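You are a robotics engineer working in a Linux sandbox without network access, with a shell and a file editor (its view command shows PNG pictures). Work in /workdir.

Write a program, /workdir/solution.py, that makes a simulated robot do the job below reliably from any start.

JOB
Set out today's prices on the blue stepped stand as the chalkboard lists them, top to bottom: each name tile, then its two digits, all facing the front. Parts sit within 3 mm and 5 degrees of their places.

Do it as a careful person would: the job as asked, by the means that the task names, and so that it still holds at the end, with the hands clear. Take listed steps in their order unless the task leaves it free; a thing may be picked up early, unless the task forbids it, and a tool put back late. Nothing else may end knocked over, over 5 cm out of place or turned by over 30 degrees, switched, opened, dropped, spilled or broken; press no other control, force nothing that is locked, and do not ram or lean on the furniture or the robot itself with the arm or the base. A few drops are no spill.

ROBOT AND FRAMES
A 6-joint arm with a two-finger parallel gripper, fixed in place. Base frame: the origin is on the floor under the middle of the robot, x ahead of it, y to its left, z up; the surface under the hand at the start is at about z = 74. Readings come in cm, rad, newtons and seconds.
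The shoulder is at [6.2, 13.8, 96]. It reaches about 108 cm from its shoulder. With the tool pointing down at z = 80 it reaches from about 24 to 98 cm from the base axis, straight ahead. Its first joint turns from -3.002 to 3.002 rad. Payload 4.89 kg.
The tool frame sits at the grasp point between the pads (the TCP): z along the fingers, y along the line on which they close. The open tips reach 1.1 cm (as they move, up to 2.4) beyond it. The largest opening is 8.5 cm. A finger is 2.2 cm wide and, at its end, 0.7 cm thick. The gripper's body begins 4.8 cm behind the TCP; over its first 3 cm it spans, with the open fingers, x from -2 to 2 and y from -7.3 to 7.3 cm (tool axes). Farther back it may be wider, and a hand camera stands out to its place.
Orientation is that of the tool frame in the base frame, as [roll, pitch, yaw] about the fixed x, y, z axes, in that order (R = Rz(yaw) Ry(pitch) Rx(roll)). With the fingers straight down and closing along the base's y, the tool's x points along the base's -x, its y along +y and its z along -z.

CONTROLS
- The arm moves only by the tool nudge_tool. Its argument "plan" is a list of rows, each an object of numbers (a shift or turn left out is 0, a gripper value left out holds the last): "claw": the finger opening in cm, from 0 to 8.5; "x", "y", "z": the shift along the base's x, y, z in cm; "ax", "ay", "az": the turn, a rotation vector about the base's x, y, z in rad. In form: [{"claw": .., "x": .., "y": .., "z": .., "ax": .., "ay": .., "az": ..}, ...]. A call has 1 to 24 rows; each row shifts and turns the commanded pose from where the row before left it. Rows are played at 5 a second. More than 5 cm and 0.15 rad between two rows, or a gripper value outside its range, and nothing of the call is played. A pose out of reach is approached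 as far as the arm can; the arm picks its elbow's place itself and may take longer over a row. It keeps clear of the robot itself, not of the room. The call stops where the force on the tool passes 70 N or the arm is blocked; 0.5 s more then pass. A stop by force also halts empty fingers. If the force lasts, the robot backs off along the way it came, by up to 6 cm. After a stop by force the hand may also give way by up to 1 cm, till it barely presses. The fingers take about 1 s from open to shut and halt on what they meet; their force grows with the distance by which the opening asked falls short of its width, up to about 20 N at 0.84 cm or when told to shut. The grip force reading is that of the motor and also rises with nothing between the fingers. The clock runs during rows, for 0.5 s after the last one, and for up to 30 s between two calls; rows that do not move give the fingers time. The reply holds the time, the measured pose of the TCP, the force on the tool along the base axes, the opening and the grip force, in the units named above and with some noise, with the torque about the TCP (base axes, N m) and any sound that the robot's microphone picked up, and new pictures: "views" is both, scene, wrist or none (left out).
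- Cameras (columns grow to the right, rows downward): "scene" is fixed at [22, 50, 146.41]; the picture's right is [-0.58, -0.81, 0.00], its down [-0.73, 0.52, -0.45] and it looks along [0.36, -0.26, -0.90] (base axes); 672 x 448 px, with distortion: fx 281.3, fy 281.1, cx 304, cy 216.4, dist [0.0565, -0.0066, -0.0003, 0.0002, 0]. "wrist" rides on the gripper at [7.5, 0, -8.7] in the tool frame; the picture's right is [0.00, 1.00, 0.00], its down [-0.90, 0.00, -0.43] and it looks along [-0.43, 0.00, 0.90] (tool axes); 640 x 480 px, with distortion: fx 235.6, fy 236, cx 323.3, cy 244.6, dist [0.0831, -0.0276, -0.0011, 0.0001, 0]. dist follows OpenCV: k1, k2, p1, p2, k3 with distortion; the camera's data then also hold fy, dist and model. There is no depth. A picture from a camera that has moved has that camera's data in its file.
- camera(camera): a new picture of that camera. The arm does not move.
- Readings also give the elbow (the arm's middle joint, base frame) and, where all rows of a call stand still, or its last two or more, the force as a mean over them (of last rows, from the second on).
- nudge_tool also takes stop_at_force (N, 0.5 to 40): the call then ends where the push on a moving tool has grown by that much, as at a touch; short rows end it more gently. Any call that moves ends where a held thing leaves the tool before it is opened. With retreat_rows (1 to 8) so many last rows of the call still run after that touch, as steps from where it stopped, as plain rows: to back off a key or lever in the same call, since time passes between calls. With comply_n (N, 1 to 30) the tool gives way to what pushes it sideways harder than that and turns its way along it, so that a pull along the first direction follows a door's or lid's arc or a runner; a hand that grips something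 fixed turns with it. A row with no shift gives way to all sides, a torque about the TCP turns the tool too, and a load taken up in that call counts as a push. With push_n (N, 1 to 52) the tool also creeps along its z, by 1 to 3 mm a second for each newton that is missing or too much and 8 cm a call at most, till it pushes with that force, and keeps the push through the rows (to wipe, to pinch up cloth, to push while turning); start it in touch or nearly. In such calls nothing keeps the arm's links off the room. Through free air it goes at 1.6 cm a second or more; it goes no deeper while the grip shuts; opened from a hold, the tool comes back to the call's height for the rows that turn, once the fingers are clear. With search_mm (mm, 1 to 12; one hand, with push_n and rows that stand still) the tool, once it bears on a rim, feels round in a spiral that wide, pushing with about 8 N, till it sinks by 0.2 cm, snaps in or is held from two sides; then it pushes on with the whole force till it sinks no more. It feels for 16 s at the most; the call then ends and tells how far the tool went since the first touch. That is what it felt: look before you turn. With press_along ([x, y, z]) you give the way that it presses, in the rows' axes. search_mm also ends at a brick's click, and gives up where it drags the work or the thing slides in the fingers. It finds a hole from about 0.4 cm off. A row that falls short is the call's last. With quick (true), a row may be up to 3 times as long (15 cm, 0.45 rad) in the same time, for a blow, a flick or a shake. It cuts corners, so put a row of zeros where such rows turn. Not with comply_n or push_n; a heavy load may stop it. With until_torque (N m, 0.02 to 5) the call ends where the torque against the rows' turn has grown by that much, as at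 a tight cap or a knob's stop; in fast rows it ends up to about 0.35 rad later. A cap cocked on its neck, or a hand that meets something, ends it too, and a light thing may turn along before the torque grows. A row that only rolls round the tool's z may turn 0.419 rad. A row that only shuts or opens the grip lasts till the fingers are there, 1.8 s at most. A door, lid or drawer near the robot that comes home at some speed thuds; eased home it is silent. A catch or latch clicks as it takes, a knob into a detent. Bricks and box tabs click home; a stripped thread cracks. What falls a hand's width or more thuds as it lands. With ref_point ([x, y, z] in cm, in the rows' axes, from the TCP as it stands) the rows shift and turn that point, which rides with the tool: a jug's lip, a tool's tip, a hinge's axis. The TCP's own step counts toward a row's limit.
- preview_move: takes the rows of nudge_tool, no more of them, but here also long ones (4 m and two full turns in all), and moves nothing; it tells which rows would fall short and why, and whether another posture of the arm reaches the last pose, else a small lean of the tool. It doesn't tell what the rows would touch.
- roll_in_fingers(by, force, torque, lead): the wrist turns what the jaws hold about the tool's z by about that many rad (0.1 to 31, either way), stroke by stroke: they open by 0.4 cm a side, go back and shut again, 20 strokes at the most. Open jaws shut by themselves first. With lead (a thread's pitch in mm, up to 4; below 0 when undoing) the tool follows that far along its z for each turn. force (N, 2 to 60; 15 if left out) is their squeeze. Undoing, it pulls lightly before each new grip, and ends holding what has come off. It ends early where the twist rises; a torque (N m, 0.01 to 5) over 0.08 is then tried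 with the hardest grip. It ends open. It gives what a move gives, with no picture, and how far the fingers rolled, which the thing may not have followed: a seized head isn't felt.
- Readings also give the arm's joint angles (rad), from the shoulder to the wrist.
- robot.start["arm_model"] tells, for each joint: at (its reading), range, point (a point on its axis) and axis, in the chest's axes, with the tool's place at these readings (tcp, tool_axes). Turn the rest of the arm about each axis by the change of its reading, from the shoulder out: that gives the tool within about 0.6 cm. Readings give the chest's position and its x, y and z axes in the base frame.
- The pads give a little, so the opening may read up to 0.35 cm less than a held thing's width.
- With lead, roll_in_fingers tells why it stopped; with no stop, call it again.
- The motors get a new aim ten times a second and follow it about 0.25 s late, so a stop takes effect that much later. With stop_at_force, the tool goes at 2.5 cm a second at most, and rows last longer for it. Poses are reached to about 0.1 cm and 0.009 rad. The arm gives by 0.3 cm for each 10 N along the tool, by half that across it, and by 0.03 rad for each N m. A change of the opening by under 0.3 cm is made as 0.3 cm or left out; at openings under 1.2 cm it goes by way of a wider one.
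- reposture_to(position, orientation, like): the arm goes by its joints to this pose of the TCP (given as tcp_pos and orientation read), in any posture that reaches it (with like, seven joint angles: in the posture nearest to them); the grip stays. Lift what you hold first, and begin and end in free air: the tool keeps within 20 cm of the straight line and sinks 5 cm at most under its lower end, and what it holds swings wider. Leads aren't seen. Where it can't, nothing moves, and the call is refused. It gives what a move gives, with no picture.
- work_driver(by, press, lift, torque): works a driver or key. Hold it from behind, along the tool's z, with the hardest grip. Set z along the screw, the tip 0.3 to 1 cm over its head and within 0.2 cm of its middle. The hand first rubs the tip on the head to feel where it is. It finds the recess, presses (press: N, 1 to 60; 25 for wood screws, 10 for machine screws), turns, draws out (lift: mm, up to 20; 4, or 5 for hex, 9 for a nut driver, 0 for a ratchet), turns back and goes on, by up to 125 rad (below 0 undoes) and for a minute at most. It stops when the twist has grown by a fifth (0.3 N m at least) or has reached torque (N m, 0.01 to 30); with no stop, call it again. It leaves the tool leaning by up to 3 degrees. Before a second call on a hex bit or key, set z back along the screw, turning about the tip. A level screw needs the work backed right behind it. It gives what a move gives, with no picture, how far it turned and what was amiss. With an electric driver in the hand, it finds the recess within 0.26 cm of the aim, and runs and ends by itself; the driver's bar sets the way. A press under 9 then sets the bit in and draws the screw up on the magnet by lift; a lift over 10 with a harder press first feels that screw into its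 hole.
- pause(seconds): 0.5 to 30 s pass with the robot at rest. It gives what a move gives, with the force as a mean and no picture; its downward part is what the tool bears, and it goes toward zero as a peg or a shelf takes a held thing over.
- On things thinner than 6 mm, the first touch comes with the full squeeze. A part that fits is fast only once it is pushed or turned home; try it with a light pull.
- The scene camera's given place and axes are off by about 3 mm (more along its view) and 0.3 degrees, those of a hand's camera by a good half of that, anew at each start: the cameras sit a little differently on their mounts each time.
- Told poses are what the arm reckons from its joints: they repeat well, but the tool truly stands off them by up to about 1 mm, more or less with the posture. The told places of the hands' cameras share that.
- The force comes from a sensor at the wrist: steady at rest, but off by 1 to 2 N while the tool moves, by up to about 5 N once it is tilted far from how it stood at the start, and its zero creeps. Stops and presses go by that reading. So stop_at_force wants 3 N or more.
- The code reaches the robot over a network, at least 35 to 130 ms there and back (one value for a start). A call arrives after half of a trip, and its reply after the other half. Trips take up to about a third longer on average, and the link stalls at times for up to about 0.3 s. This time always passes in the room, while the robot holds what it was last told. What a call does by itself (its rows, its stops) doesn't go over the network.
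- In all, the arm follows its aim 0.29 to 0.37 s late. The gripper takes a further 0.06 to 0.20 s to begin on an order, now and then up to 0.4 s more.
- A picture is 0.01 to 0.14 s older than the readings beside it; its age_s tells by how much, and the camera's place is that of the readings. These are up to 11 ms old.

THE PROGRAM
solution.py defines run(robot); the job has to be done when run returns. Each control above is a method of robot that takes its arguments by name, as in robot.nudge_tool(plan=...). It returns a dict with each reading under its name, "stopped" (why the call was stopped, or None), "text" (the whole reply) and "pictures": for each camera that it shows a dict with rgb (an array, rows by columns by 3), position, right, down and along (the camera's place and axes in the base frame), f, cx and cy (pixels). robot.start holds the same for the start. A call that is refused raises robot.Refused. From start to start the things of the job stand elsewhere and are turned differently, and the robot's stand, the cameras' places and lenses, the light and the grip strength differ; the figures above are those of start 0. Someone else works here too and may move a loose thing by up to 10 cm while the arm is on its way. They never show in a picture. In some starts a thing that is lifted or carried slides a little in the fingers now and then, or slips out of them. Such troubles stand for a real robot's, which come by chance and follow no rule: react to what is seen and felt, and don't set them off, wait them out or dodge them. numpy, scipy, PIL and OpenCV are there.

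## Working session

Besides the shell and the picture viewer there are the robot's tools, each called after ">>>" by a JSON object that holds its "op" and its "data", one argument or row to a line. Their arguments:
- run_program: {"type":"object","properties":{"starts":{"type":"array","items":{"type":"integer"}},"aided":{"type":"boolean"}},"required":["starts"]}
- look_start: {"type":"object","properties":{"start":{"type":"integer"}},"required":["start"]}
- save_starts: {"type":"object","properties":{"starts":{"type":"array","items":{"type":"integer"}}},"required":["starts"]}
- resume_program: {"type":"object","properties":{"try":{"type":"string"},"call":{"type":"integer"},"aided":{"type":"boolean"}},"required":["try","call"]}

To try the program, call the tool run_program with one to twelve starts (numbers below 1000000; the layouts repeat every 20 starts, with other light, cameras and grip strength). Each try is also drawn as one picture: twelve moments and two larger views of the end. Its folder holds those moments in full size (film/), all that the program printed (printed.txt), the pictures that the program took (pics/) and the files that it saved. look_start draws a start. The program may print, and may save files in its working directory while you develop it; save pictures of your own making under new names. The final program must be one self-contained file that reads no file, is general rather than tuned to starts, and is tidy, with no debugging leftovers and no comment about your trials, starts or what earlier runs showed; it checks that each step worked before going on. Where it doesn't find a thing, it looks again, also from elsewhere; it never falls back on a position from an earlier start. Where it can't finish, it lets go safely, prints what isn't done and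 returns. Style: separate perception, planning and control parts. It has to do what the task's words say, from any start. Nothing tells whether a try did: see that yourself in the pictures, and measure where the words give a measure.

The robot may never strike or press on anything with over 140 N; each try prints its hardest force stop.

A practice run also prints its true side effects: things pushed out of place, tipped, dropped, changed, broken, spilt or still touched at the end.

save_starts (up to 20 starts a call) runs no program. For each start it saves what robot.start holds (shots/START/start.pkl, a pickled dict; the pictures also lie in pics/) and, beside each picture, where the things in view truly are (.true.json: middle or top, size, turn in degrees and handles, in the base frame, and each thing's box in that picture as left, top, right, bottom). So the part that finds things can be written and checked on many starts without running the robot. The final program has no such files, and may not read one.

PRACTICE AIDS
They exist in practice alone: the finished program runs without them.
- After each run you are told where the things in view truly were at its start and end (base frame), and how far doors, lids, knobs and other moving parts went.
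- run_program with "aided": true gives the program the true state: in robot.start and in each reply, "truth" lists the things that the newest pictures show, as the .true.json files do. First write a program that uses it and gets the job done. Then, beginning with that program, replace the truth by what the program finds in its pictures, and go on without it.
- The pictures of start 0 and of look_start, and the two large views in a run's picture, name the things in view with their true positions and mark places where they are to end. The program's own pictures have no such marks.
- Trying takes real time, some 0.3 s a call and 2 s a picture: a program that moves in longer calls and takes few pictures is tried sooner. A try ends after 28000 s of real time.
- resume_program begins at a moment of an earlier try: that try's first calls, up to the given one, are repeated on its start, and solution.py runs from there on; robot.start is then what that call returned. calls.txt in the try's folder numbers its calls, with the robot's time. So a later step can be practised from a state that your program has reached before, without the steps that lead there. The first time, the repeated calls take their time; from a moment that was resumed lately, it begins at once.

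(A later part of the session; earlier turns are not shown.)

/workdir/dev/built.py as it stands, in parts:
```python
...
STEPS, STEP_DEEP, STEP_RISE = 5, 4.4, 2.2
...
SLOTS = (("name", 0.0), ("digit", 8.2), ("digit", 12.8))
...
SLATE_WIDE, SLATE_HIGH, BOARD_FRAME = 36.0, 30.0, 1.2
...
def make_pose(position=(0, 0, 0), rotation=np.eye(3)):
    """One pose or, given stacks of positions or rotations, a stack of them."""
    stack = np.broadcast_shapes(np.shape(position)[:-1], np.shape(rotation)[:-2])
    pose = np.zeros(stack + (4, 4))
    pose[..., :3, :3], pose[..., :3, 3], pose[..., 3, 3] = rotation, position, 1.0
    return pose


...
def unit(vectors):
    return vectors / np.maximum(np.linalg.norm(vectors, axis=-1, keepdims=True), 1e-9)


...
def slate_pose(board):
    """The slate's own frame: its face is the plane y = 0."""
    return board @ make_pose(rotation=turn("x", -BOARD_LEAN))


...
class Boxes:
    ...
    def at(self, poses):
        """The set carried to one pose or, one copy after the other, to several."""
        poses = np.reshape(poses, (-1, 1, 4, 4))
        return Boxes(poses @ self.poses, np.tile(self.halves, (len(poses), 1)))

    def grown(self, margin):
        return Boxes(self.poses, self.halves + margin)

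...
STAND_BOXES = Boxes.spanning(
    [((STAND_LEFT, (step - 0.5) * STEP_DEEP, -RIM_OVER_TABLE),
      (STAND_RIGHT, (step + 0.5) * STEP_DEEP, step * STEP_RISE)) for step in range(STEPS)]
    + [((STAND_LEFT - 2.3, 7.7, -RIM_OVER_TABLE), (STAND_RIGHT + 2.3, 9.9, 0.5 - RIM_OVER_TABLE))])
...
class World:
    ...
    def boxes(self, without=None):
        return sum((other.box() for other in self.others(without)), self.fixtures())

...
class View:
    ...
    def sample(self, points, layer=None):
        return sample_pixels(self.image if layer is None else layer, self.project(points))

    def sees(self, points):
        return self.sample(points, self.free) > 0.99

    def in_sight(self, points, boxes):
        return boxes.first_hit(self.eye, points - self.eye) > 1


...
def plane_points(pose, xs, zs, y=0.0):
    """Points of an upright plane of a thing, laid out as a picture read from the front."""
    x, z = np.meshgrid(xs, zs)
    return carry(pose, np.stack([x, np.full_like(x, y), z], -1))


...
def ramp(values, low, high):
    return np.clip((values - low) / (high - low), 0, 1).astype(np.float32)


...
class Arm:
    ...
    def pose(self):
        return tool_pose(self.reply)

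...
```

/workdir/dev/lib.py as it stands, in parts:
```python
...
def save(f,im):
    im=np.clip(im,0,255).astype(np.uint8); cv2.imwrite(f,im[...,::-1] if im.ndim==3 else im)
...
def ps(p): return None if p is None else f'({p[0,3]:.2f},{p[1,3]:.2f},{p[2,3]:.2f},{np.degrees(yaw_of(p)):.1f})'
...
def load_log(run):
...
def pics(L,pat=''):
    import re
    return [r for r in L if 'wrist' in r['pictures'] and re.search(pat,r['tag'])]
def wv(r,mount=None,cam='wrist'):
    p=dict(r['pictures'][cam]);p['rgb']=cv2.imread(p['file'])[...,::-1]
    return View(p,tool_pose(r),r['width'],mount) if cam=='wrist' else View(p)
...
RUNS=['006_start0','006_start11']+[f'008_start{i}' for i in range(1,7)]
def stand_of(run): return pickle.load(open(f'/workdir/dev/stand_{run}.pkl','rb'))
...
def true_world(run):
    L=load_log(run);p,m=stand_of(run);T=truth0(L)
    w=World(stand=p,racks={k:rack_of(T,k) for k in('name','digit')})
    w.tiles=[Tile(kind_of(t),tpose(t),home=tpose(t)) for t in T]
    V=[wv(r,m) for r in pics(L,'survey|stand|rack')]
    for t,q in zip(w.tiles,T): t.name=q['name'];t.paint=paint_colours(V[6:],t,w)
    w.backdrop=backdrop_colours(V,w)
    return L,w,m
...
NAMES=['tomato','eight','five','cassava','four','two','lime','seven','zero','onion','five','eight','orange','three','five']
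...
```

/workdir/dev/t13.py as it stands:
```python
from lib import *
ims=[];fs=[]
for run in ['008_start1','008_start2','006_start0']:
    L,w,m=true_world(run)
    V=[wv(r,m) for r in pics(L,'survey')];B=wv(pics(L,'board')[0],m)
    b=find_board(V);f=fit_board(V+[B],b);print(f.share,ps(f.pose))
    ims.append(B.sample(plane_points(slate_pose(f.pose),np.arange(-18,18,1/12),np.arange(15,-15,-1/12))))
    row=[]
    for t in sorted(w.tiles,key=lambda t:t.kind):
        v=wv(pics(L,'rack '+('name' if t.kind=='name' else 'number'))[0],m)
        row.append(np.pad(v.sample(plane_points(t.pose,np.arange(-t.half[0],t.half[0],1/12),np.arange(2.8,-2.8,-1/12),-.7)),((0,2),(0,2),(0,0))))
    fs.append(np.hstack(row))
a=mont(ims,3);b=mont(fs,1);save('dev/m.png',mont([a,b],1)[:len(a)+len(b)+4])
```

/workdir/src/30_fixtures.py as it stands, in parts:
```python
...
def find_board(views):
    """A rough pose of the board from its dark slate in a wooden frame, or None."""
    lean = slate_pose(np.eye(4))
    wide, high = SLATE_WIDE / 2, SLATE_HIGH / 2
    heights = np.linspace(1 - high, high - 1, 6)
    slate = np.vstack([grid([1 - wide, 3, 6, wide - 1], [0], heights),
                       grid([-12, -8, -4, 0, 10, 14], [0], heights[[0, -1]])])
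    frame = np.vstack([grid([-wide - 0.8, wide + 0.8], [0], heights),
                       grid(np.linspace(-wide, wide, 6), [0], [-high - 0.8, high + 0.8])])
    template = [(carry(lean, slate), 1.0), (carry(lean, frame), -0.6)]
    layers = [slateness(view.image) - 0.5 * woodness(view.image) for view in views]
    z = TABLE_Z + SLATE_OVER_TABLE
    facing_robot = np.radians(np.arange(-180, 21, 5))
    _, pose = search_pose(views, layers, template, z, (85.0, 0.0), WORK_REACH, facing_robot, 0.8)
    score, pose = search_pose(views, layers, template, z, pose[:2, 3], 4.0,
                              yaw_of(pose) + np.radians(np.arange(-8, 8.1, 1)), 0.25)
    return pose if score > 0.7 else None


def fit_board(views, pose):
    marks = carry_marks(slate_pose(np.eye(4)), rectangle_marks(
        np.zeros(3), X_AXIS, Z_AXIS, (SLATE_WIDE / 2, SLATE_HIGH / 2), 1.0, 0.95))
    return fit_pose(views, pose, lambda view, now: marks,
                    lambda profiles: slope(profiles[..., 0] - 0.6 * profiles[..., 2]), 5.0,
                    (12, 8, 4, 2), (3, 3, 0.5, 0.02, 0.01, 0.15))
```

View /workdir/dev/m.png

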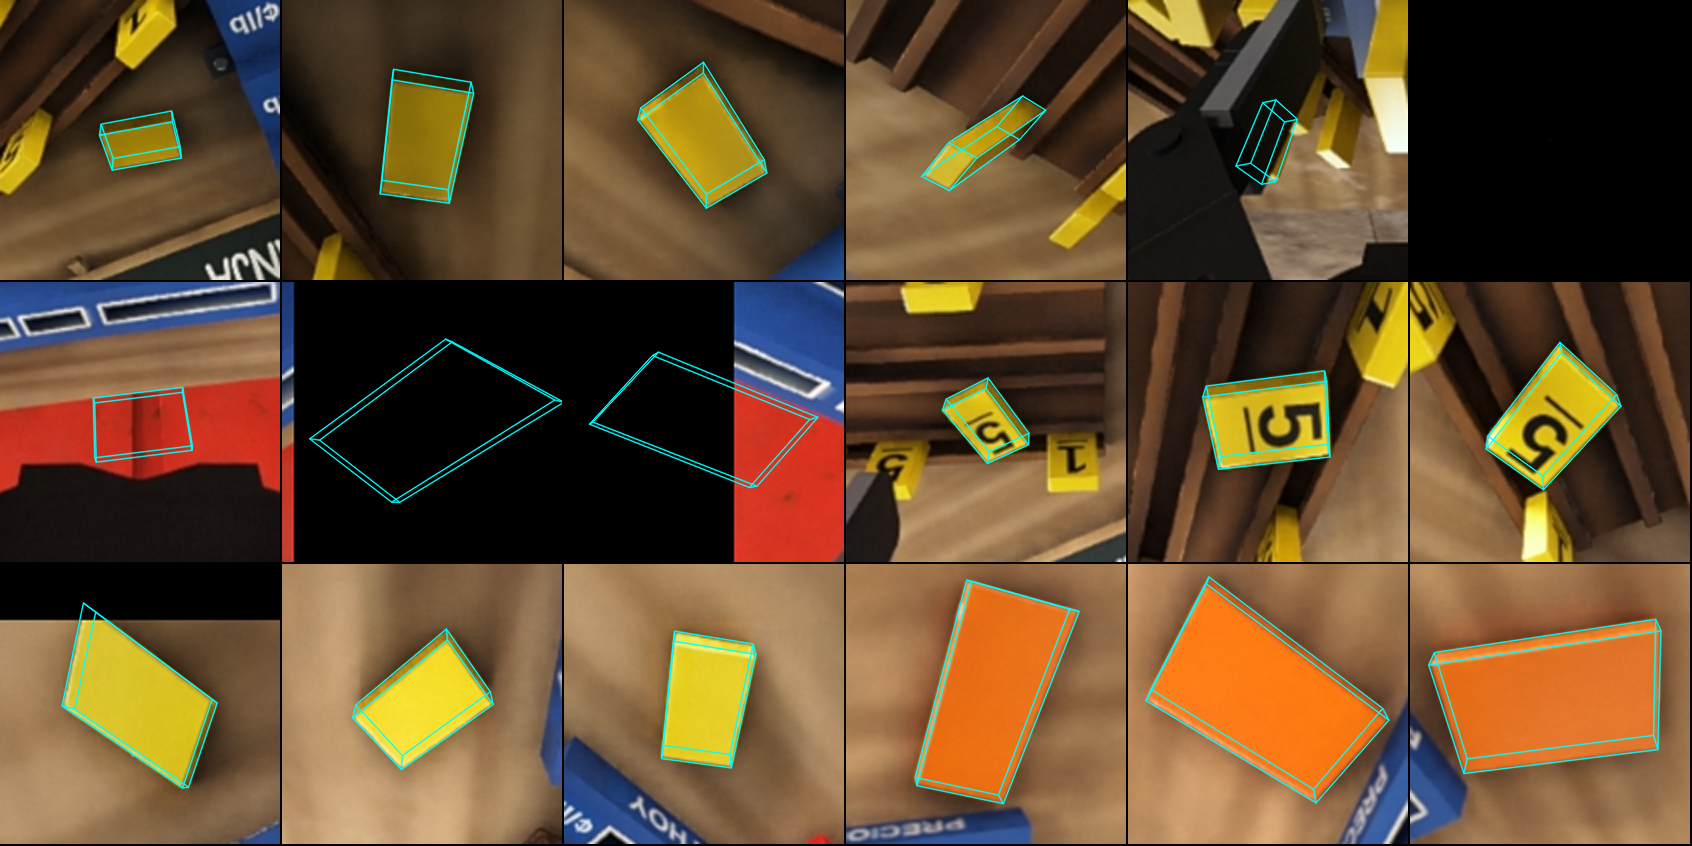

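```bash
cd /workdir && sed -i 's/    return pose if score > 0.7 else None/    return pose if score > 0.3 else None/' src/30_fixtures.py && grep -h board runs/00[68]*/out.txt | cut -c1-120 && cat > dev/t14.py <<'E'
from lib import *
for run in RUNS:
    L=load_log(run);p,m=stand_of(run)
    V=[wv(r,m) for r in pics(L,'survey')];B=wv(pics(L,'board')[0],m)
    tr=[q for r in L for q in r['truth'] if q['name']=='chalkboard'][0]
    b=find_board(V);f=fit_board(V,b);g=fit_board(V+[B],f.pose);print(run,ps(b),ps(f.pose),round(f.share,2),f.seen,ps(g.pose),round(g.share,2),g.pose[2,:2],tr['centre'],tr['yaw'])
E
python3 dev/t14.py; python3 dev/t13.py
```

```text
board 0.6241044402122498 226 [ 85.69448655 -38.70829416  89.81974782] -76.66848552355012
board 1.0551698207855225 215 [89.78847305 37.36605677 89.80853236] -41.15923843170975
board 1.0884711742401123 173 [103.41750969  19.32796717  89.90367815] -46.465927292559144
board 1.1266095638275146 207 [107.01700751  31.06700066  89.82252333] -50.99520901937147
board 0.7198503017425537 224 [ 83.02256063 -44.97937695  89.79709918] -87.98874403305166
board 0.800987958908081 224 [ 82.48878037 -37.00194657  89.653201  ] -89.24021270988894
006_start0 (90.60,36.80,89.85,-54.0) (90.26,36.54,89.88,-51.3) 0.85 256 (90.25,36.55,89.86,-51.3) 0.9 [-0.002  0.   ] [91.8, 38.0, 89.4] -51.0
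0.8684863523573201 (85.73,-38.72,89.89,-76.7)
0.8513853904282116 (89.67,37.37,89.84,-41.0)
0.8969072164948454 (90.25,36.55,89.86,-51.3)Traceback (most recent call last):
  File "/workdir/dev/t14.py", line 5, in <module>
    tr=[q for r in L for q in r['truth'] if q['name']=='chalkboard'][0]
       ~~~~~~~~~~~~~~~~~~~~~~~~~~~~~~~~~~~~~~~~~~~~~~~~~~~~~~~~~~~~~^^^
IndexError: list index out of range
```

View /workdir/dev/m.png

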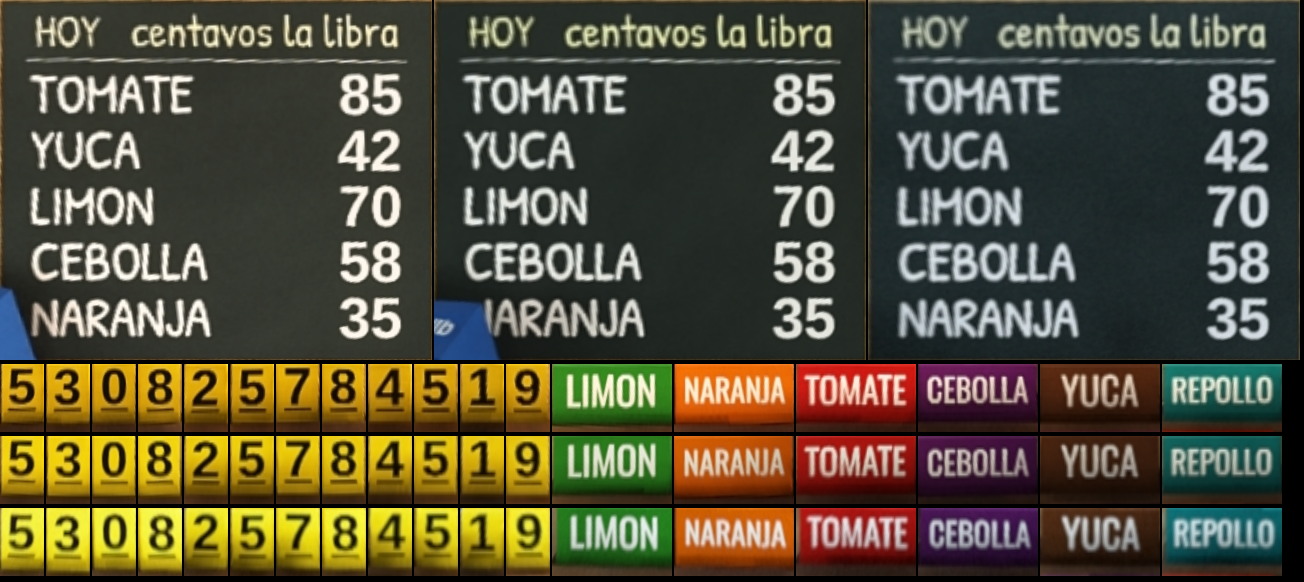

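```bash
cd /workdir && cat > src/50_reading.py <<'E'


# =============================================================================================
# Perception: reading the board and the tiles
# =============================================================================================

INK_CELL = 0.1
HALF_TURNS = [make_pose(rotation=np.diag(signs)) for signs in
              ((1, 1, 1), (-1, 1, -1), (-1, -1, 1), (1, -1, -1))]


def face_picture(views, pose, half, solid):
    """The front of a thing, put together from the views that show it best, and where it shows."""
    xs, zs = (np.arange(INK_CELL / 2 - size, size, INK_CELL) for size in (half[0], half[2]))
    points = plane_points(pose, xs, -zs, -half[1])
    total, weights = np.zeros(points.shape), np.zeros(points.shape[:2])
    for view in views:
        way = view.eye - pose[:3, 3]
        sharpness = -unit(way) @ pose[:3, 1] * view.focal[0] / np.linalg.norm(way)
        if sharpness > 2.0:
            shown = view.sees(points) & view.in_sight(points.reshape(-1, 3), solid).reshape(weights.shape)
            total += view.sample(points) * (shown * sharpness ** 4)[..., None]
            weights += shown * sharpness ** 4
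    return (total / np.maximum(weights, 1e-6)[..., None]).astype(np.float32), weights > 0


def tile_ink(views, tile, pose, world):
    """The ink on the side of a tile that this pose calls its front; NaN where it is unseen."""
    picture, shown = face_picture(views, pose, tile.half, world.boxes(tile).grown(0.05))
    shown[:3], shown[-3:], shown[:, :3], shown[:, -3:] = False, False, False, False
    brightest = picture.max(2)
    paint = brightest if tile.kind == "digit" else 1 - picture.min(2) / (brightest + 1)
    bare = cv2.morphologyEx(paint * shown, cv2.MORPH_CLOSE, np.ones((9, 9)))
    ink = ramp(1 - paint / (bare + 1e-3), 0.2, 0.65)
    return np.where(shown, ink, np.nan)


def ink_likeness(first, second):
    """From 0 to 1, how alike two ink pictures are where both are seen."""
    both = ~np.isnan(first + second)
    a, b = (cv2.GaussianBlur(np.where(both, ink, 0), (0, 0), 1.2) for ink in (first, second))
    return float((a * b).sum() / np.sqrt(((a * a).sum() + 8) * ((b * b).sum() + 8)))


def runs_of(flags):
    steps = np.diff(np.r_[0, flags, 0].astype(int))
    return list(zip(np.flatnonzero(steps == 1), np.flatnonzero(steps == -1)))


def lettering(ink):
    """The tallest line of an ink picture, cut close, or None."""
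    ink = np.nan_to_num(ink)
    lines = runs_of((ink > 0.5).any(1))
    top, bottom = max(lines, key=lambda line: line[1] - line[0], default=(0, 0))
    if bottom - top < 1.5 / INK_CELL:
        return None
    columns = np.flatnonzero((ink[top:bottom] > 0.5).any(0))
    return ink[top:bottom, columns[0]:columns[-1] + 1]


def read_board(views, world):
    """The lettering of each line's name and two digits, top to bottom, or None."""
    half = np.array([SLATE_WIDE / 2 - 1, 0, SLATE_HIGH / 2 - 0.7])
    solid = STAND_BOXES.at(world.stand).grown(0.3)
    picture, shown = face_picture(views, slate_pose(world.board), half, solid)
    grey = picture.min(2)
    chalk = np.where(shown, grey - np.median(grey[shown]), 0) if shown.mean() > 0.9 else 0 * grey
    ink = ramp(chalk / max(np.percentile(chalk, 96), 20), 0.25, 0.75)
    split = int(0.68 * ink.shape[1])
    lines = [line for line in runs_of((ink[:, split:] > 0.5).any(1))
             if line[1] - line[0] > 2.0 / INK_CELL][-STEPS:]
    entries = []
    for top, bottom in lines:
        name, price = (lettering(part) for part in np.hsplit(ink[top - 3:bottom + 3], [split]))
        if name is None or price is None:
            return None
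        third = price.shape[1] // 3
        gap = third + int(price.sum(0)[third:-third].argmin())
        entries.append([name, lettering(price[:, :gap]), lettering(price[:, gap:])])
    complete = len(entries) == STEPS and all(part is not None for line in entries for part in line)
    return entries if complete else None


def lettering_difference(first, second, kind):
    """How far two letterings differ, from 0 up; their columns may stretch to meet."""
    wide = 96 if kind == "name" else 20
    a, b = (cv2.GaussianBlur(cv2.resize(ink.astype(np.float32), (wide, 24)), (0, 0), 1.2,
                             borderType=cv2.BORDER_CONSTANT).T for ink in (first, second))
    costs = ((a[:, None] - b[None]) ** 2).mean(2)
    totals = np.full((wide + 1, wide + 1), np.inf)
    totals[0, 0] = 0
    band = wide // 10
    for i in range(wide):
        for j in range(max(0, i - band), min(wide, i + band + 1)):
            totals[i + 1, j + 1] = costs[i, j] + min(totals[i, j] + costs[i, j],
                                                     totals[i, j + 1] + 0.03, totals[i + 1, j] + 0.03)
    return float(totals[-1, -1] / (2 * wide))
E
cat > dev/t15.py <<'E'
from lib import *
for run in RUNS:
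    L,w,m=true_world(run)
    V=[wv(r,m) for r in pics(L,'survey')];B=wv(pics(L,'board')[0],m)
    f=fit_board(V+[B],find_board(V));w.board=f.pose
    C=[wv(r,m) for r in pics(L,'rack')]
    t0=time.time()
    E=read_board([B],w)
    for t in w.tiles: t.print=tile_ink(C,t,t.pose,w)
    print(run,round(f.share,2),len(w.tiles),end=' ')
    out={'name':[],'digit':[]}
    for n,ink in enumerate(sum(E,[])):
        kind=SLOTS[n%3][0];T=[t for t in w.tiles if t.kind==kind]
        d=np.array([lettering_difference(ink,lettering(t.print),kind) for t in T]);good=np.array([NAMES[n] in t.name for t in T])
        out[kind].append((d[good].max(),d[~good].min()))
    for k,o in out.items(): o=np.array(o);print(k,'worst good',o[:,0].max().round(3),'best bad',o[:,1].min().round(3),'ratio',(o[:,0]/o[:,1]).max().round(2),end=' | ')
    D=[t for t in w.tiles if t.kind=='digit']
    lk=np.array([[ink_likeness(a.print,b.print) for a in D] for b in D]);same=np.array([[a.name==b.name for a in D] for b in D])
    print('same',lk[same].min().round(2),'other',lk[~same].max().round(2),'flip',max(ink_likeness(t.print,t.print[::-1,::-1]) for t in w.tiles).__round__(2),round(time.time()-t0,1))
E
python3 dev/t15.py
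```

```text
006_start0 0.9 18 name worst good 0.04 best bad 0.066 ratio 0.58 | digit worst good 0.041 best bad 0.065 ratio 0.57 | same 0.84 other 0.88 flip 0.49 0.6
006_start11 0.91 18 name worst good 0.05 best bad 0.067 ratio 0.53 | digit worst good 0.052 best bad 0.066 ratio 0.62 | same 0.92 other 0.87 flip 0.57 0.6
008_start1 0.87 18 name worst good 0.04 best bad 0.061 ratio 0.58 | digit worst good 0.016 best bad 0.058 ratio 0.23 | same 0.93 other 0.87 flip 0.53 0.6
008_start2 0.85 18 name worst good 0.053 best bad 0.062 ratio 0.65 | digit worst good 0.038 best bad 0.061 ratio 0.62 | same 0.93 other 0.88 flip 0.49 0.5
008_start3 0.86 18 name worst good 0.043 best bad 0.06 ratio 0.61 | digit worst good 0.043 best bad 0.064 ratio 0.55 | same 0.93 other 0.87 flip 0.48 0.6
008_start4 0.93 18 name worst good 0.045 best bad 0.06 ratio 0.7 | digit worst good 0.018 best bad 0.055 ratio 0.26 | same 0.94 other 0.89 flip 0.53 0.6
008_start5 0.83 17 name worst good 0.044 best bad 0.066 ratio 0.59 | digit worst good 0.033 best bad 0.066 ratio 0.35 | same 0.91 other 0.84 flip 0.52 0.6
008_start6 0.89 18 name worst good 0.073 best bad 0.07 ratio 0.76 | digit worst good 0.099 best bad 0.076 ratio 1.19 | same 0.9 other 0.86 flip 0.48 1.2
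```

```bash
cd /workdir && cat > dev/t16.py <<'E'
from lib import *
rows=[]
for run in ['008_start6','006_start11','008_start3']:
    L,w,m=true_world(run)
    V=[wv(r,m) for r in pics(L,'survey')];B=wv(pics(L,'board')[0],m)
    w.board=fit_board(V+[B],find_board(V)).pose
    C=[wv(r,m) for r in pics(L,'rack')]
    E=read_board([B],w)
    T=sorted(w.tiles,key=lambda t:t.kind)
    P=[tile_ink(C,t,t.pose,w) for t in T]
    pad=lambda i,h:np.pad(255*np.nan_to_num(i,nan=.4),((0,h-len(i)),(0,4)),constant_values=60)
    rows+=[np.hstack([pad(p,58) for p in P]),np.hstack([pad(lettering(p),45) for p in P]),np.hstack([pad(e,45) for e in sum(E,[])])]
W=max(r.shape[1] for r in rows);save('dev/m.png',cv2.resize(np.vstack([np.pad(r,((0,0),(0,W-r.shape[1]))) for r in rows]),None,fx=1.4,fy=1.4))
E
python3 dev/t16.py
```

```text
(no output)
```

View /workdir/dev/m.png

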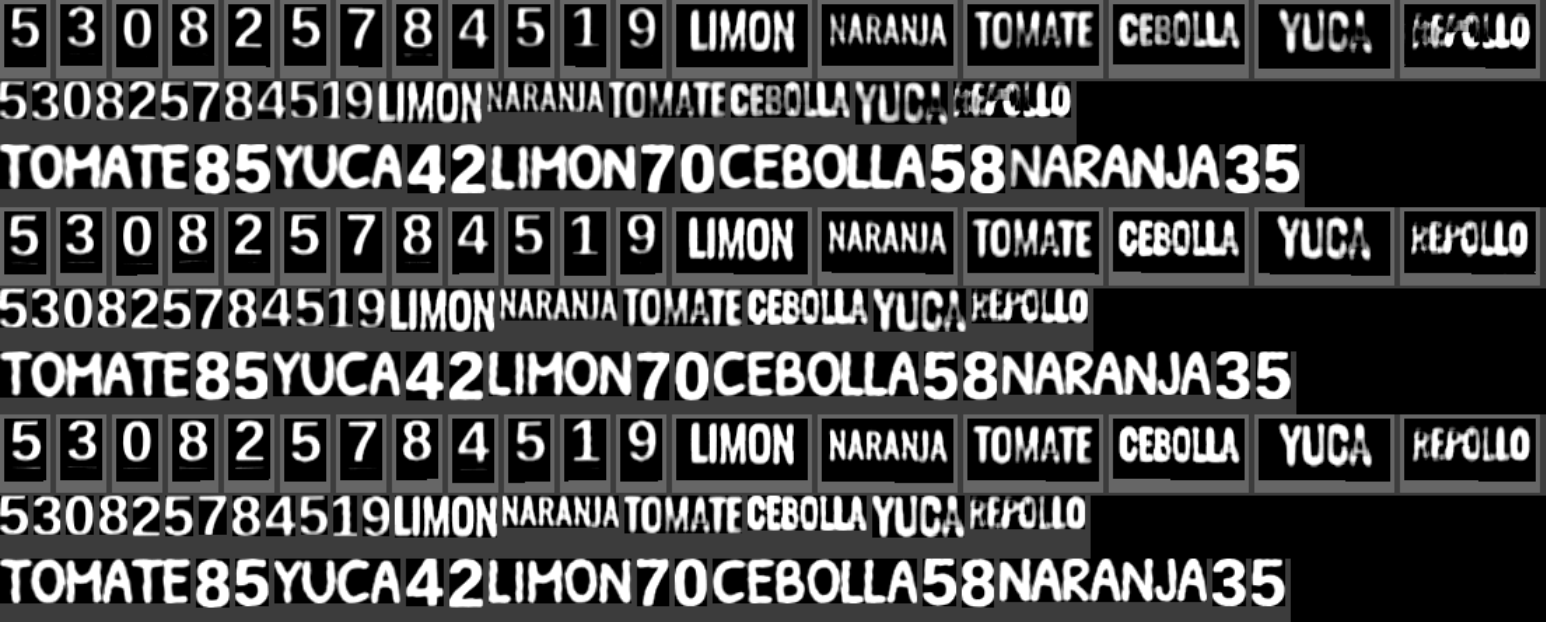

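```bash
cd /workdir && python3 - <<'E'
s=open('src/50_reading.py').read()
a=s.index("    brightest = picture.max(2)");b=s.index("def ink_likeness")
s=s[:a]+'''    if shown.mean() < 0.3:
        return np.full(shown.shape, np.nan)
    light = np.sqrt(cv2.cvtColor(picture, cv2.COLOR_RGB2GRAY))
    inked = np.where(shown, light if tile.kind == "name" else -light, np.inf)
    kernel = np.ones((45, 3) if tile.kind == "name" else (13, 13))
    ink = np.where(shown, inked, 0) - np.where(shown, cv2.morphologyEx(inked, cv2.MORPH_OPEN, kernel), 0)
    return np.where(shown, ramp(ink / max(np.percentile(ink[shown], 95), 3.0), 0.2, 0.8), np.nan)


'''+s[b:]
s=s.replace('''    costs = ((a[:, None] - b[None]) ** 2).mean(2)
''','''    a, b = ((ink - ink.mean()) / (ink.std() + 1e-3) for ink in (a, b))
    costs = ((a[:, None] - b[None]) ** 2).mean(2)
''').replace("+ 0.03","+ 0.3")
open('src/50_reading.py','w').write(s)
E
python3 dev/t15.py; python3 dev/t16.py
```

```text
006_start0 0.9 18 name worst good 0.324 best bad 0.611 ratio 0.45 | digit worst good 0.35 best bad 0.631 ratio 0.4 | same 0.84 other 0.87 flip 0.38 0.6
006_start11 0.91 18 name worst good 0.332 best bad 0.594 ratio 0.41 | digit worst good 0.387 best bad 0.528 ratio 0.51 | same 0.92 other 0.85 flip 0.56 0.7
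008_start1 0.87 18 name worst good 0.392 best bad 0.655 ratio 0.53 | digit worst good 0.28 best bad 0.592 ratio 0.42 | same 0.93 other 0.86 flip 0.5 0.6
008_start2 0.85 18 name worst good 0.587 best bad 0.65 ratio 0.78 | digit worst good 0.331 best bad 0.586 ratio 0.38 | same 0.92 other 0.87 flip 0.41 0.5
008_start3 0.86 18 name worst good 0.319 best bad 0.669 ratio 0.41 | digit worst good 0.339 best bad 0.569 ratio 0.41 | same 0.92 other 0.85 flip 0.47 0.6
008_start4 0.93 18 name worst good 0.311 best bad 0.69 ratio 0.41 | digit worst good 0.207 best bad 0.521 ratio 0.27 | same 0.93 other 0.87 flip 0.48 0.5
008_start5 0.83 17 name worst good 0.37 best bad 0.655 ratio 0.53 | digit worst good 0.387 best bad 0.601 ratio 0.39 | same 0.9 other 0.83 flip 0.52 0.6
008_start6 0.89 18 name worst good 0.414 best bad 0.695 ratio 0.6 | digit worst good 0.402 best bad 0.591 ratio 0.49 | same 0.92 other 0.86 flip 0.44 0.8
```

View /workdir/dev/m.png

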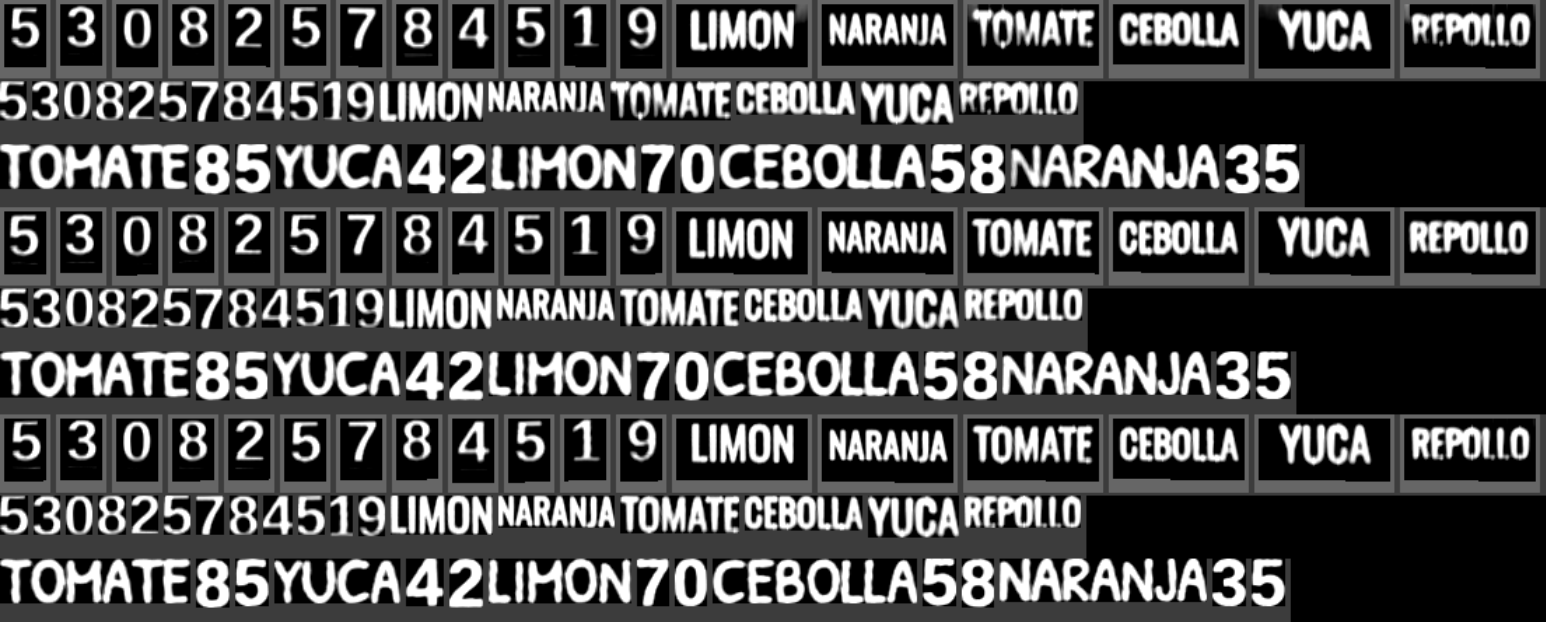

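```bash
cd /workdir && wc -l src/*.py dev/*.py && cat src/10_base.py src/15_world.py
```

```text
   207 src/10_base.py
    63 src/15_world.py
   239 src/20_views.py
   100 src/30_fixtures.py
   271 src/40_tiles.py
    50 src/45_racks.py
   100 src/50_reading.py
    96 src/60_arm.py
    61 src/70_ctl.py
   120 dev/aided.py
    24 dev/base.py
  1187 dev/built.py
    23 dev/cam.py
    45 dev/fitstand0.py
    35 dev/instest.py
    88 dev/lib.py
    14 dev/logger.py
     7 dev/mont.py
    16 dev/t1.py
    37 dev/t10.py
    20 dev/t11.py
    12 dev/t12.py
    13 dev/t13.py
     6 dev/t14.py
    19 dev/t15.py
    13 dev/t16.py
    16 dev/t2.py
    15 dev/t3.py
     9 dev/t4.py
    23 dev/t5.py
    28 dev/t6.py
    14 dev/t7.py
    31 dev/t8.py
     9 dev/t9.py
  3011 total
"""Set out the chalkboard's prices on the stepped stand.

Lengths are in cm, angles in rad. A pose is a 4x4 matrix. In the frame of a tile, of the stand
and of the board, x runs to the reader's right, y to the back and z up.
"""
from dataclasses import dataclass, field

import cv2
import numpy as np
from scipy.ndimage import binary_fill_holes, gaussian_filter, gaussian_filter1d, maximum_filter
from scipy.optimize import linear_sum_assignment
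from scipy.spatial.transform import Rotation

# =============================================================================================
# What the things and the hand look like
# =============================================================================================

TABLE_Z = 74.0

TILE_LENGTH = {"name": 10.0, "digit": 3.6}
TILE_THICK, TILE_HIGH = 1.4, 5.6

# A rack's origin is on the table under its middle.
RACK_LONG, RACK_DEEP, RACK_FLOOR, RACK_HIGH = 25.0, 17.5, 0.6, 1.6
GROOVES, GROOVE_WIDE, RAIL_WIDE = (-7.0, 0.0, 7.0), 1.7, 0.9
RACK_PLACES = {"name": (-6.5, 6.5), "digit": (-9.9, -3.3, 3.3, 9.9)}

# The stand's origin is the middle of the rim of its lowest name slot.
STEPS, STEP_DEEP, STEP_RISE = 5, 4.4, 2.2
STAND_LEFT, STAND_RIGHT = -6.3, 18.7
SLOTS = (("name", 0.0), ("digit", 8.2), ("digit", 12.8))
RIM_OVER_TABLE, RIM_MARGIN, SLOT_DEEP = 3.0, 0.163, 1.4

# The board's origin is the middle of its slate.
SLATE_WIDE, SLATE_HIGH, BOARD_FRAME = 36.0, 30.0, 1.2
BOARD_LEAN, SLATE_OVER_TABLE = np.radians(24.0), 15.85

CAMERA_IN_TOOL = np.array([7.5, 0.0, -8.7])
CAMERA_PITCH = np.radians(25.5)
FULL_OPEN = 8.5


def tip_reach(opening):
    """How far the finger tips stand beyond the TCP."""
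    return 2.4 - 1.3 * (opening / FULL_OPEN) ** 2.3


def hand_parts(opening):
    """Corners of the convex pieces of the fingers and the palm, in the tool frame."""
    pad, tip = opening / 2, tip_reach(opening)
    parts = [box_corners((-2.0, -4.0, -9.0), (2.0, 4.0, -6.4))]
    for side in (-1, 1):
        finger = box_corners((-1.1, pad, tip - 3.8), (1.1, pad + 1.3, tip))
        joint = box_corners((-1.9, pad, tip - 6.4), (1.9, pad + 1.3, tip - 4.0))
        outer = box_corners((-1.3, pad, tip - 5.9), (1.3, pad + 3.2, tip - 4.6))
        root = box_corners((-1.9, 0.7, -9.0), (1.9, 2.0, -8.0))
        knuckle = box_corners((-0.9, 5.0, -9.5), (0.9, 6.9, -7.5))
        parts += [np.vstack(group) * (1, side, 1) for group in
                  ((finger,), (joint, outer), (joint, root), (outer, knuckle))]
    return parts


# =============================================================================================
# Geometry
# =============================================================================================

X_AXIS, Y_AXIS, Z_AXIS = np.eye(3)


def make_pose(position=(0, 0, 0), rotation=np.eye(3)):
    """One pose or, given stacks of positions or rotations, a stack of them."""
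    stack = np.broadcast_shapes(np.shape(position)[:-1], np.shape(rotation)[:-2])
    pose = np.zeros(stack + (4, 4))
    pose[..., :3, :3], pose[..., :3, 3], pose[..., 3, 3] = rotation, position, 1.0
    return pose


def turn(axis, angle):
    return Rotation.from_euler(axis, angle).as_matrix()


def upright(x, y, z, yaw):
    return make_pose((x, y, z), turn("z", yaw))


def shifted(pose, offset):
    """The pose moved along its own axes."""
    return pose @ make_pose(offset)


def raised(pose, height):
    return make_pose((0, 0, height)) @ pose


def perturbed(pose, change):
    """The pose moved by change[:3] and turned by the vector change[3:], in its own axes."""
    change = np.asarray(change, float)
    return pose @ make_pose(change[..., :3], Rotation.from_rotvec(change[..., 3:]).as_matrix())


def carry(pose, points):
    return np.asarray(points, float) @ pose[:3, :3].T + pose[:3, 3]


def yaw_of(pose):
    return np.arctan2(pose[1, 0], pose[0, 0])


def wrap(angle):
    return (angle + np.pi) % (2 * np.pi) - np.pi


def unit(vectors):
    return vectors / np.maximum(np.linalg.norm(vectors, axis=-1, keepdims=True), 1e-9)


def apart(a, b):
    return np.linalg.norm(a[:3, 3] - b[:3, 3])


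def grid(xs, ys, zs):
    return np.stack(np.meshgrid(xs, ys, zs, indexing="ij"), -1).reshape(-1, 3).astype(float)


def box_corners(low, high):
    return grid(*zip(low, high))


def tile_size(kind):
    return np.array([TILE_LENGTH[kind], TILE_THICK, TILE_HIGH])


def slot_rim(step, column):
    """Middle of a slot's rim in the stand's frame; step 0 is the lowest."""
    return np.array([SLOTS[column][1], step * STEP_DEEP, step * STEP_RISE])


def seated_pose(stand, step, column):
    return shifted(stand, slot_rim(step, column) + (0, 0, TILE_HIGH / 2 - SLOT_DEEP))


def slate_pose(board):
    """The slate's own frame: its face is the plane y = 0."""
    return board @ make_pose(rotation=turn("x", -BOARD_LEAN))


def tool_pose(reply):
    return make_pose(reply["tcp_pos"], Rotation.from_euler("xyz", reply["orientation"]).as_matrix())



class Boxes:
    """A set of boxes, each with a pose and half sizes."""

    def __init__(self, poses=(), halves=()):
        self.poses = np.reshape(poses, (-1, 4, 4))
        self.halves = np.reshape(halves, (-1, 3))

    @classmethod
    def spanning(cls, limits):
        """Boxes along the axes, from (low corner, high corner) pairs."""
        limits = np.sort(np.array(limits, float), axis=1)
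        return cls([make_pose(pair.mean(0)) for pair in limits], (limits[:, 1] - limits[:, 0]) / 2)

    def __add__(self, other):
        return Boxes(np.r_[self.poses, other.poses], np.r_[self.halves, other.halves])

    def at(self, poses):
        """The set carried to one pose or, one copy after the other, to several."""
        poses = np.reshape(poses, (-1, 1, 4, 4))
        return Boxes(poses @ self.poses, np.tile(self.halves, (len(poses), 1)))

    def grown(self, margin):
        return Boxes(self.poses, self.halves + margin)

    def near(self, point, reach):
        local = np.einsum("nij,ni->nj", self.poses[:, :3, :3], point - self.poses[:, :3, 3])
        close = np.linalg.norm(np.maximum(np.abs(local) - self.halves, 0), axis=1) < reach
        return Boxes(self.poses[close], self.halves[close])

    def first_hit(self, eye, rays):
        """After how many of its own lengths each ray from `eye` meets a box."""
        hits = np.full(len(rays), np.inf)
        for pose, half in zip(self.poses, self.halves):
            origin, ways = (eye - pose[:3, 3]) @ pose[:3, :3], rays @ pose[:3, :3] + 1e-12
            middle, width = -origin / ways, half / np.abs(ways)
            enter, leave = (middle - width).max(1), (middle + width).min(1)
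            hits = np.where((enter < leave) & (enter > 0), np.minimum(hits, enter), hits)
        return hits

    def gaps(self, other, enough=3.0):
        """For each box, its least distance from the other set, up to `enough`; below 0 inside."""
        offsets = self.poses[:, None, :3, 3] - other.poses[None, :, :3, 3]
        local = np.einsum("mij,nmi->nmj", other.poses[:, :3, :3], offsets)
        rough = np.linalg.norm(np.maximum(np.abs(local) - other.halves, 0), axis=2)
        mine, theirs = np.nonzero(rough < np.linalg.norm(self.halves, axis=1)[:, None] + enough)
        a, b = (poses[:, :3, :3].transpose(0, 2, 1) for poses in
                (self.poses[mine], other.poses[theirs]))
        crossed = np.cross(a[:, :, None], b[:, None, :]).reshape(-1, 9, 3)
        axes = np.concatenate([a, b, unit(crossed)], 1)
        spans = sum((np.abs(axes @ sides.transpose(0, 2, 1)) * halves[:, None]).sum(2)
                    for sides, halves in ((a, self.halves[mine]), (b, other.halves[theirs])))
        along = np.abs((axes * offsets[mine, theirs][:, None]).sum(2)) - spans
        along[np.linalg.norm(axes, axis=2) < 0.5] = -np.inf
        gaps = np.full(len(self.poses), float(enough))
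        np.minimum.at(gaps, mine, along.max(1, initial=-np.inf))
        return gaps


# =============================================================================================
# The world as far as it is known
# =============================================================================================

TABLE_BOXES = Boxes.spanning([((-100, -200, TABLE_Z - 50), (250, 200, TABLE_Z))])
STAND_BOXES = Boxes.spanning(
    [((STAND_LEFT, (step - 0.5) * STEP_DEEP, -RIM_OVER_TABLE),
      (STAND_RIGHT, (step + 0.5) * STEP_DEEP, step * STEP_RISE)) for step in range(STEPS)]
    + [((STAND_LEFT - 2.3, 7.7, -RIM_OVER_TABLE), (STAND_RIGHT + 2.3, 9.9, 0.5 - RIM_OVER_TABLE))])
RACK_BOXES = Boxes.spanning(
    [((-RACK_LONG / 2, -RACK_DEEP / 2, 0), (RACK_LONG / 2, RACK_DEEP / 2, RACK_FLOOR))]
    + [((-RACK_LONG / 2, y + side * GROOVE_WIDE / 2, 0),
        (RACK_LONG / 2, y + side * (GROOVE_WIDE / 2 + RAIL_WIDE), RACK_HIGH))
       for y in GROOVES for side in (-1, 1)])
BOARD_BOXES = (Boxes([shifted(slate_pose(np.eye(4)), (0, 0.3, 0))],
                     [(SLATE_WIDE / 2 + BOARD_FRAME, 1.0, SLATE_HIGH / 2 + BOARD_FRAME)])
               + Boxes.spanning([((x - 0.8, -10.0, -SLATE_OVER_TABLE), (x + 0.8, 10.5, -13.6))
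                                 for x in (-11.0, 11.0)]))


@dataclass(eq=False)
class Tile:
    kind: str
    pose: np.ndarray                # None while it is in the hand or mislaid
    paint: np.ndarray = None        # how common each colour is on it
    print: np.ndarray = None        # picture of the ink on its face
    home: np.ndarray = None         # where it stood at first
    up_known: bool = True           # False where it may really be upside down

    @property
    def half(self):
        return tile_size(self.kind) / 2

    def box(self, pose=None):
        return Boxes(self.pose if pose is None else pose, self.half)


@dataclass
class World:
    stand: np.ndarray = None
    board: np.ndarray = None
    racks: dict = field(default_factory=dict)
    tiles: list = field(default_factory=list)
    backdrop: np.ndarray = None     # how common each colour is around the tiles

    def others(self, tile):
        return [other for other in self.tiles if other is not tile and other.pose is not None]

    def look_alikes(self, tile):
        return sum((other.box() for other in self.others(tile)
                    if other.kind == tile.kind == "digit"), Boxes())

    def fixtures(self):
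        boxes = TABLE_BOXES + RACK_BOXES.at(list(self.racks.values()))
        for shape, pose in ((STAND_BOXES, self.stand), (BOARD_BOXES, self.board)):
            if pose is not None:
                boxes += shape.at(pose)
        return boxes

    def boxes(self, without=None):
        return sum((other.box() for other in self.others(without)), self.fixtures())
```

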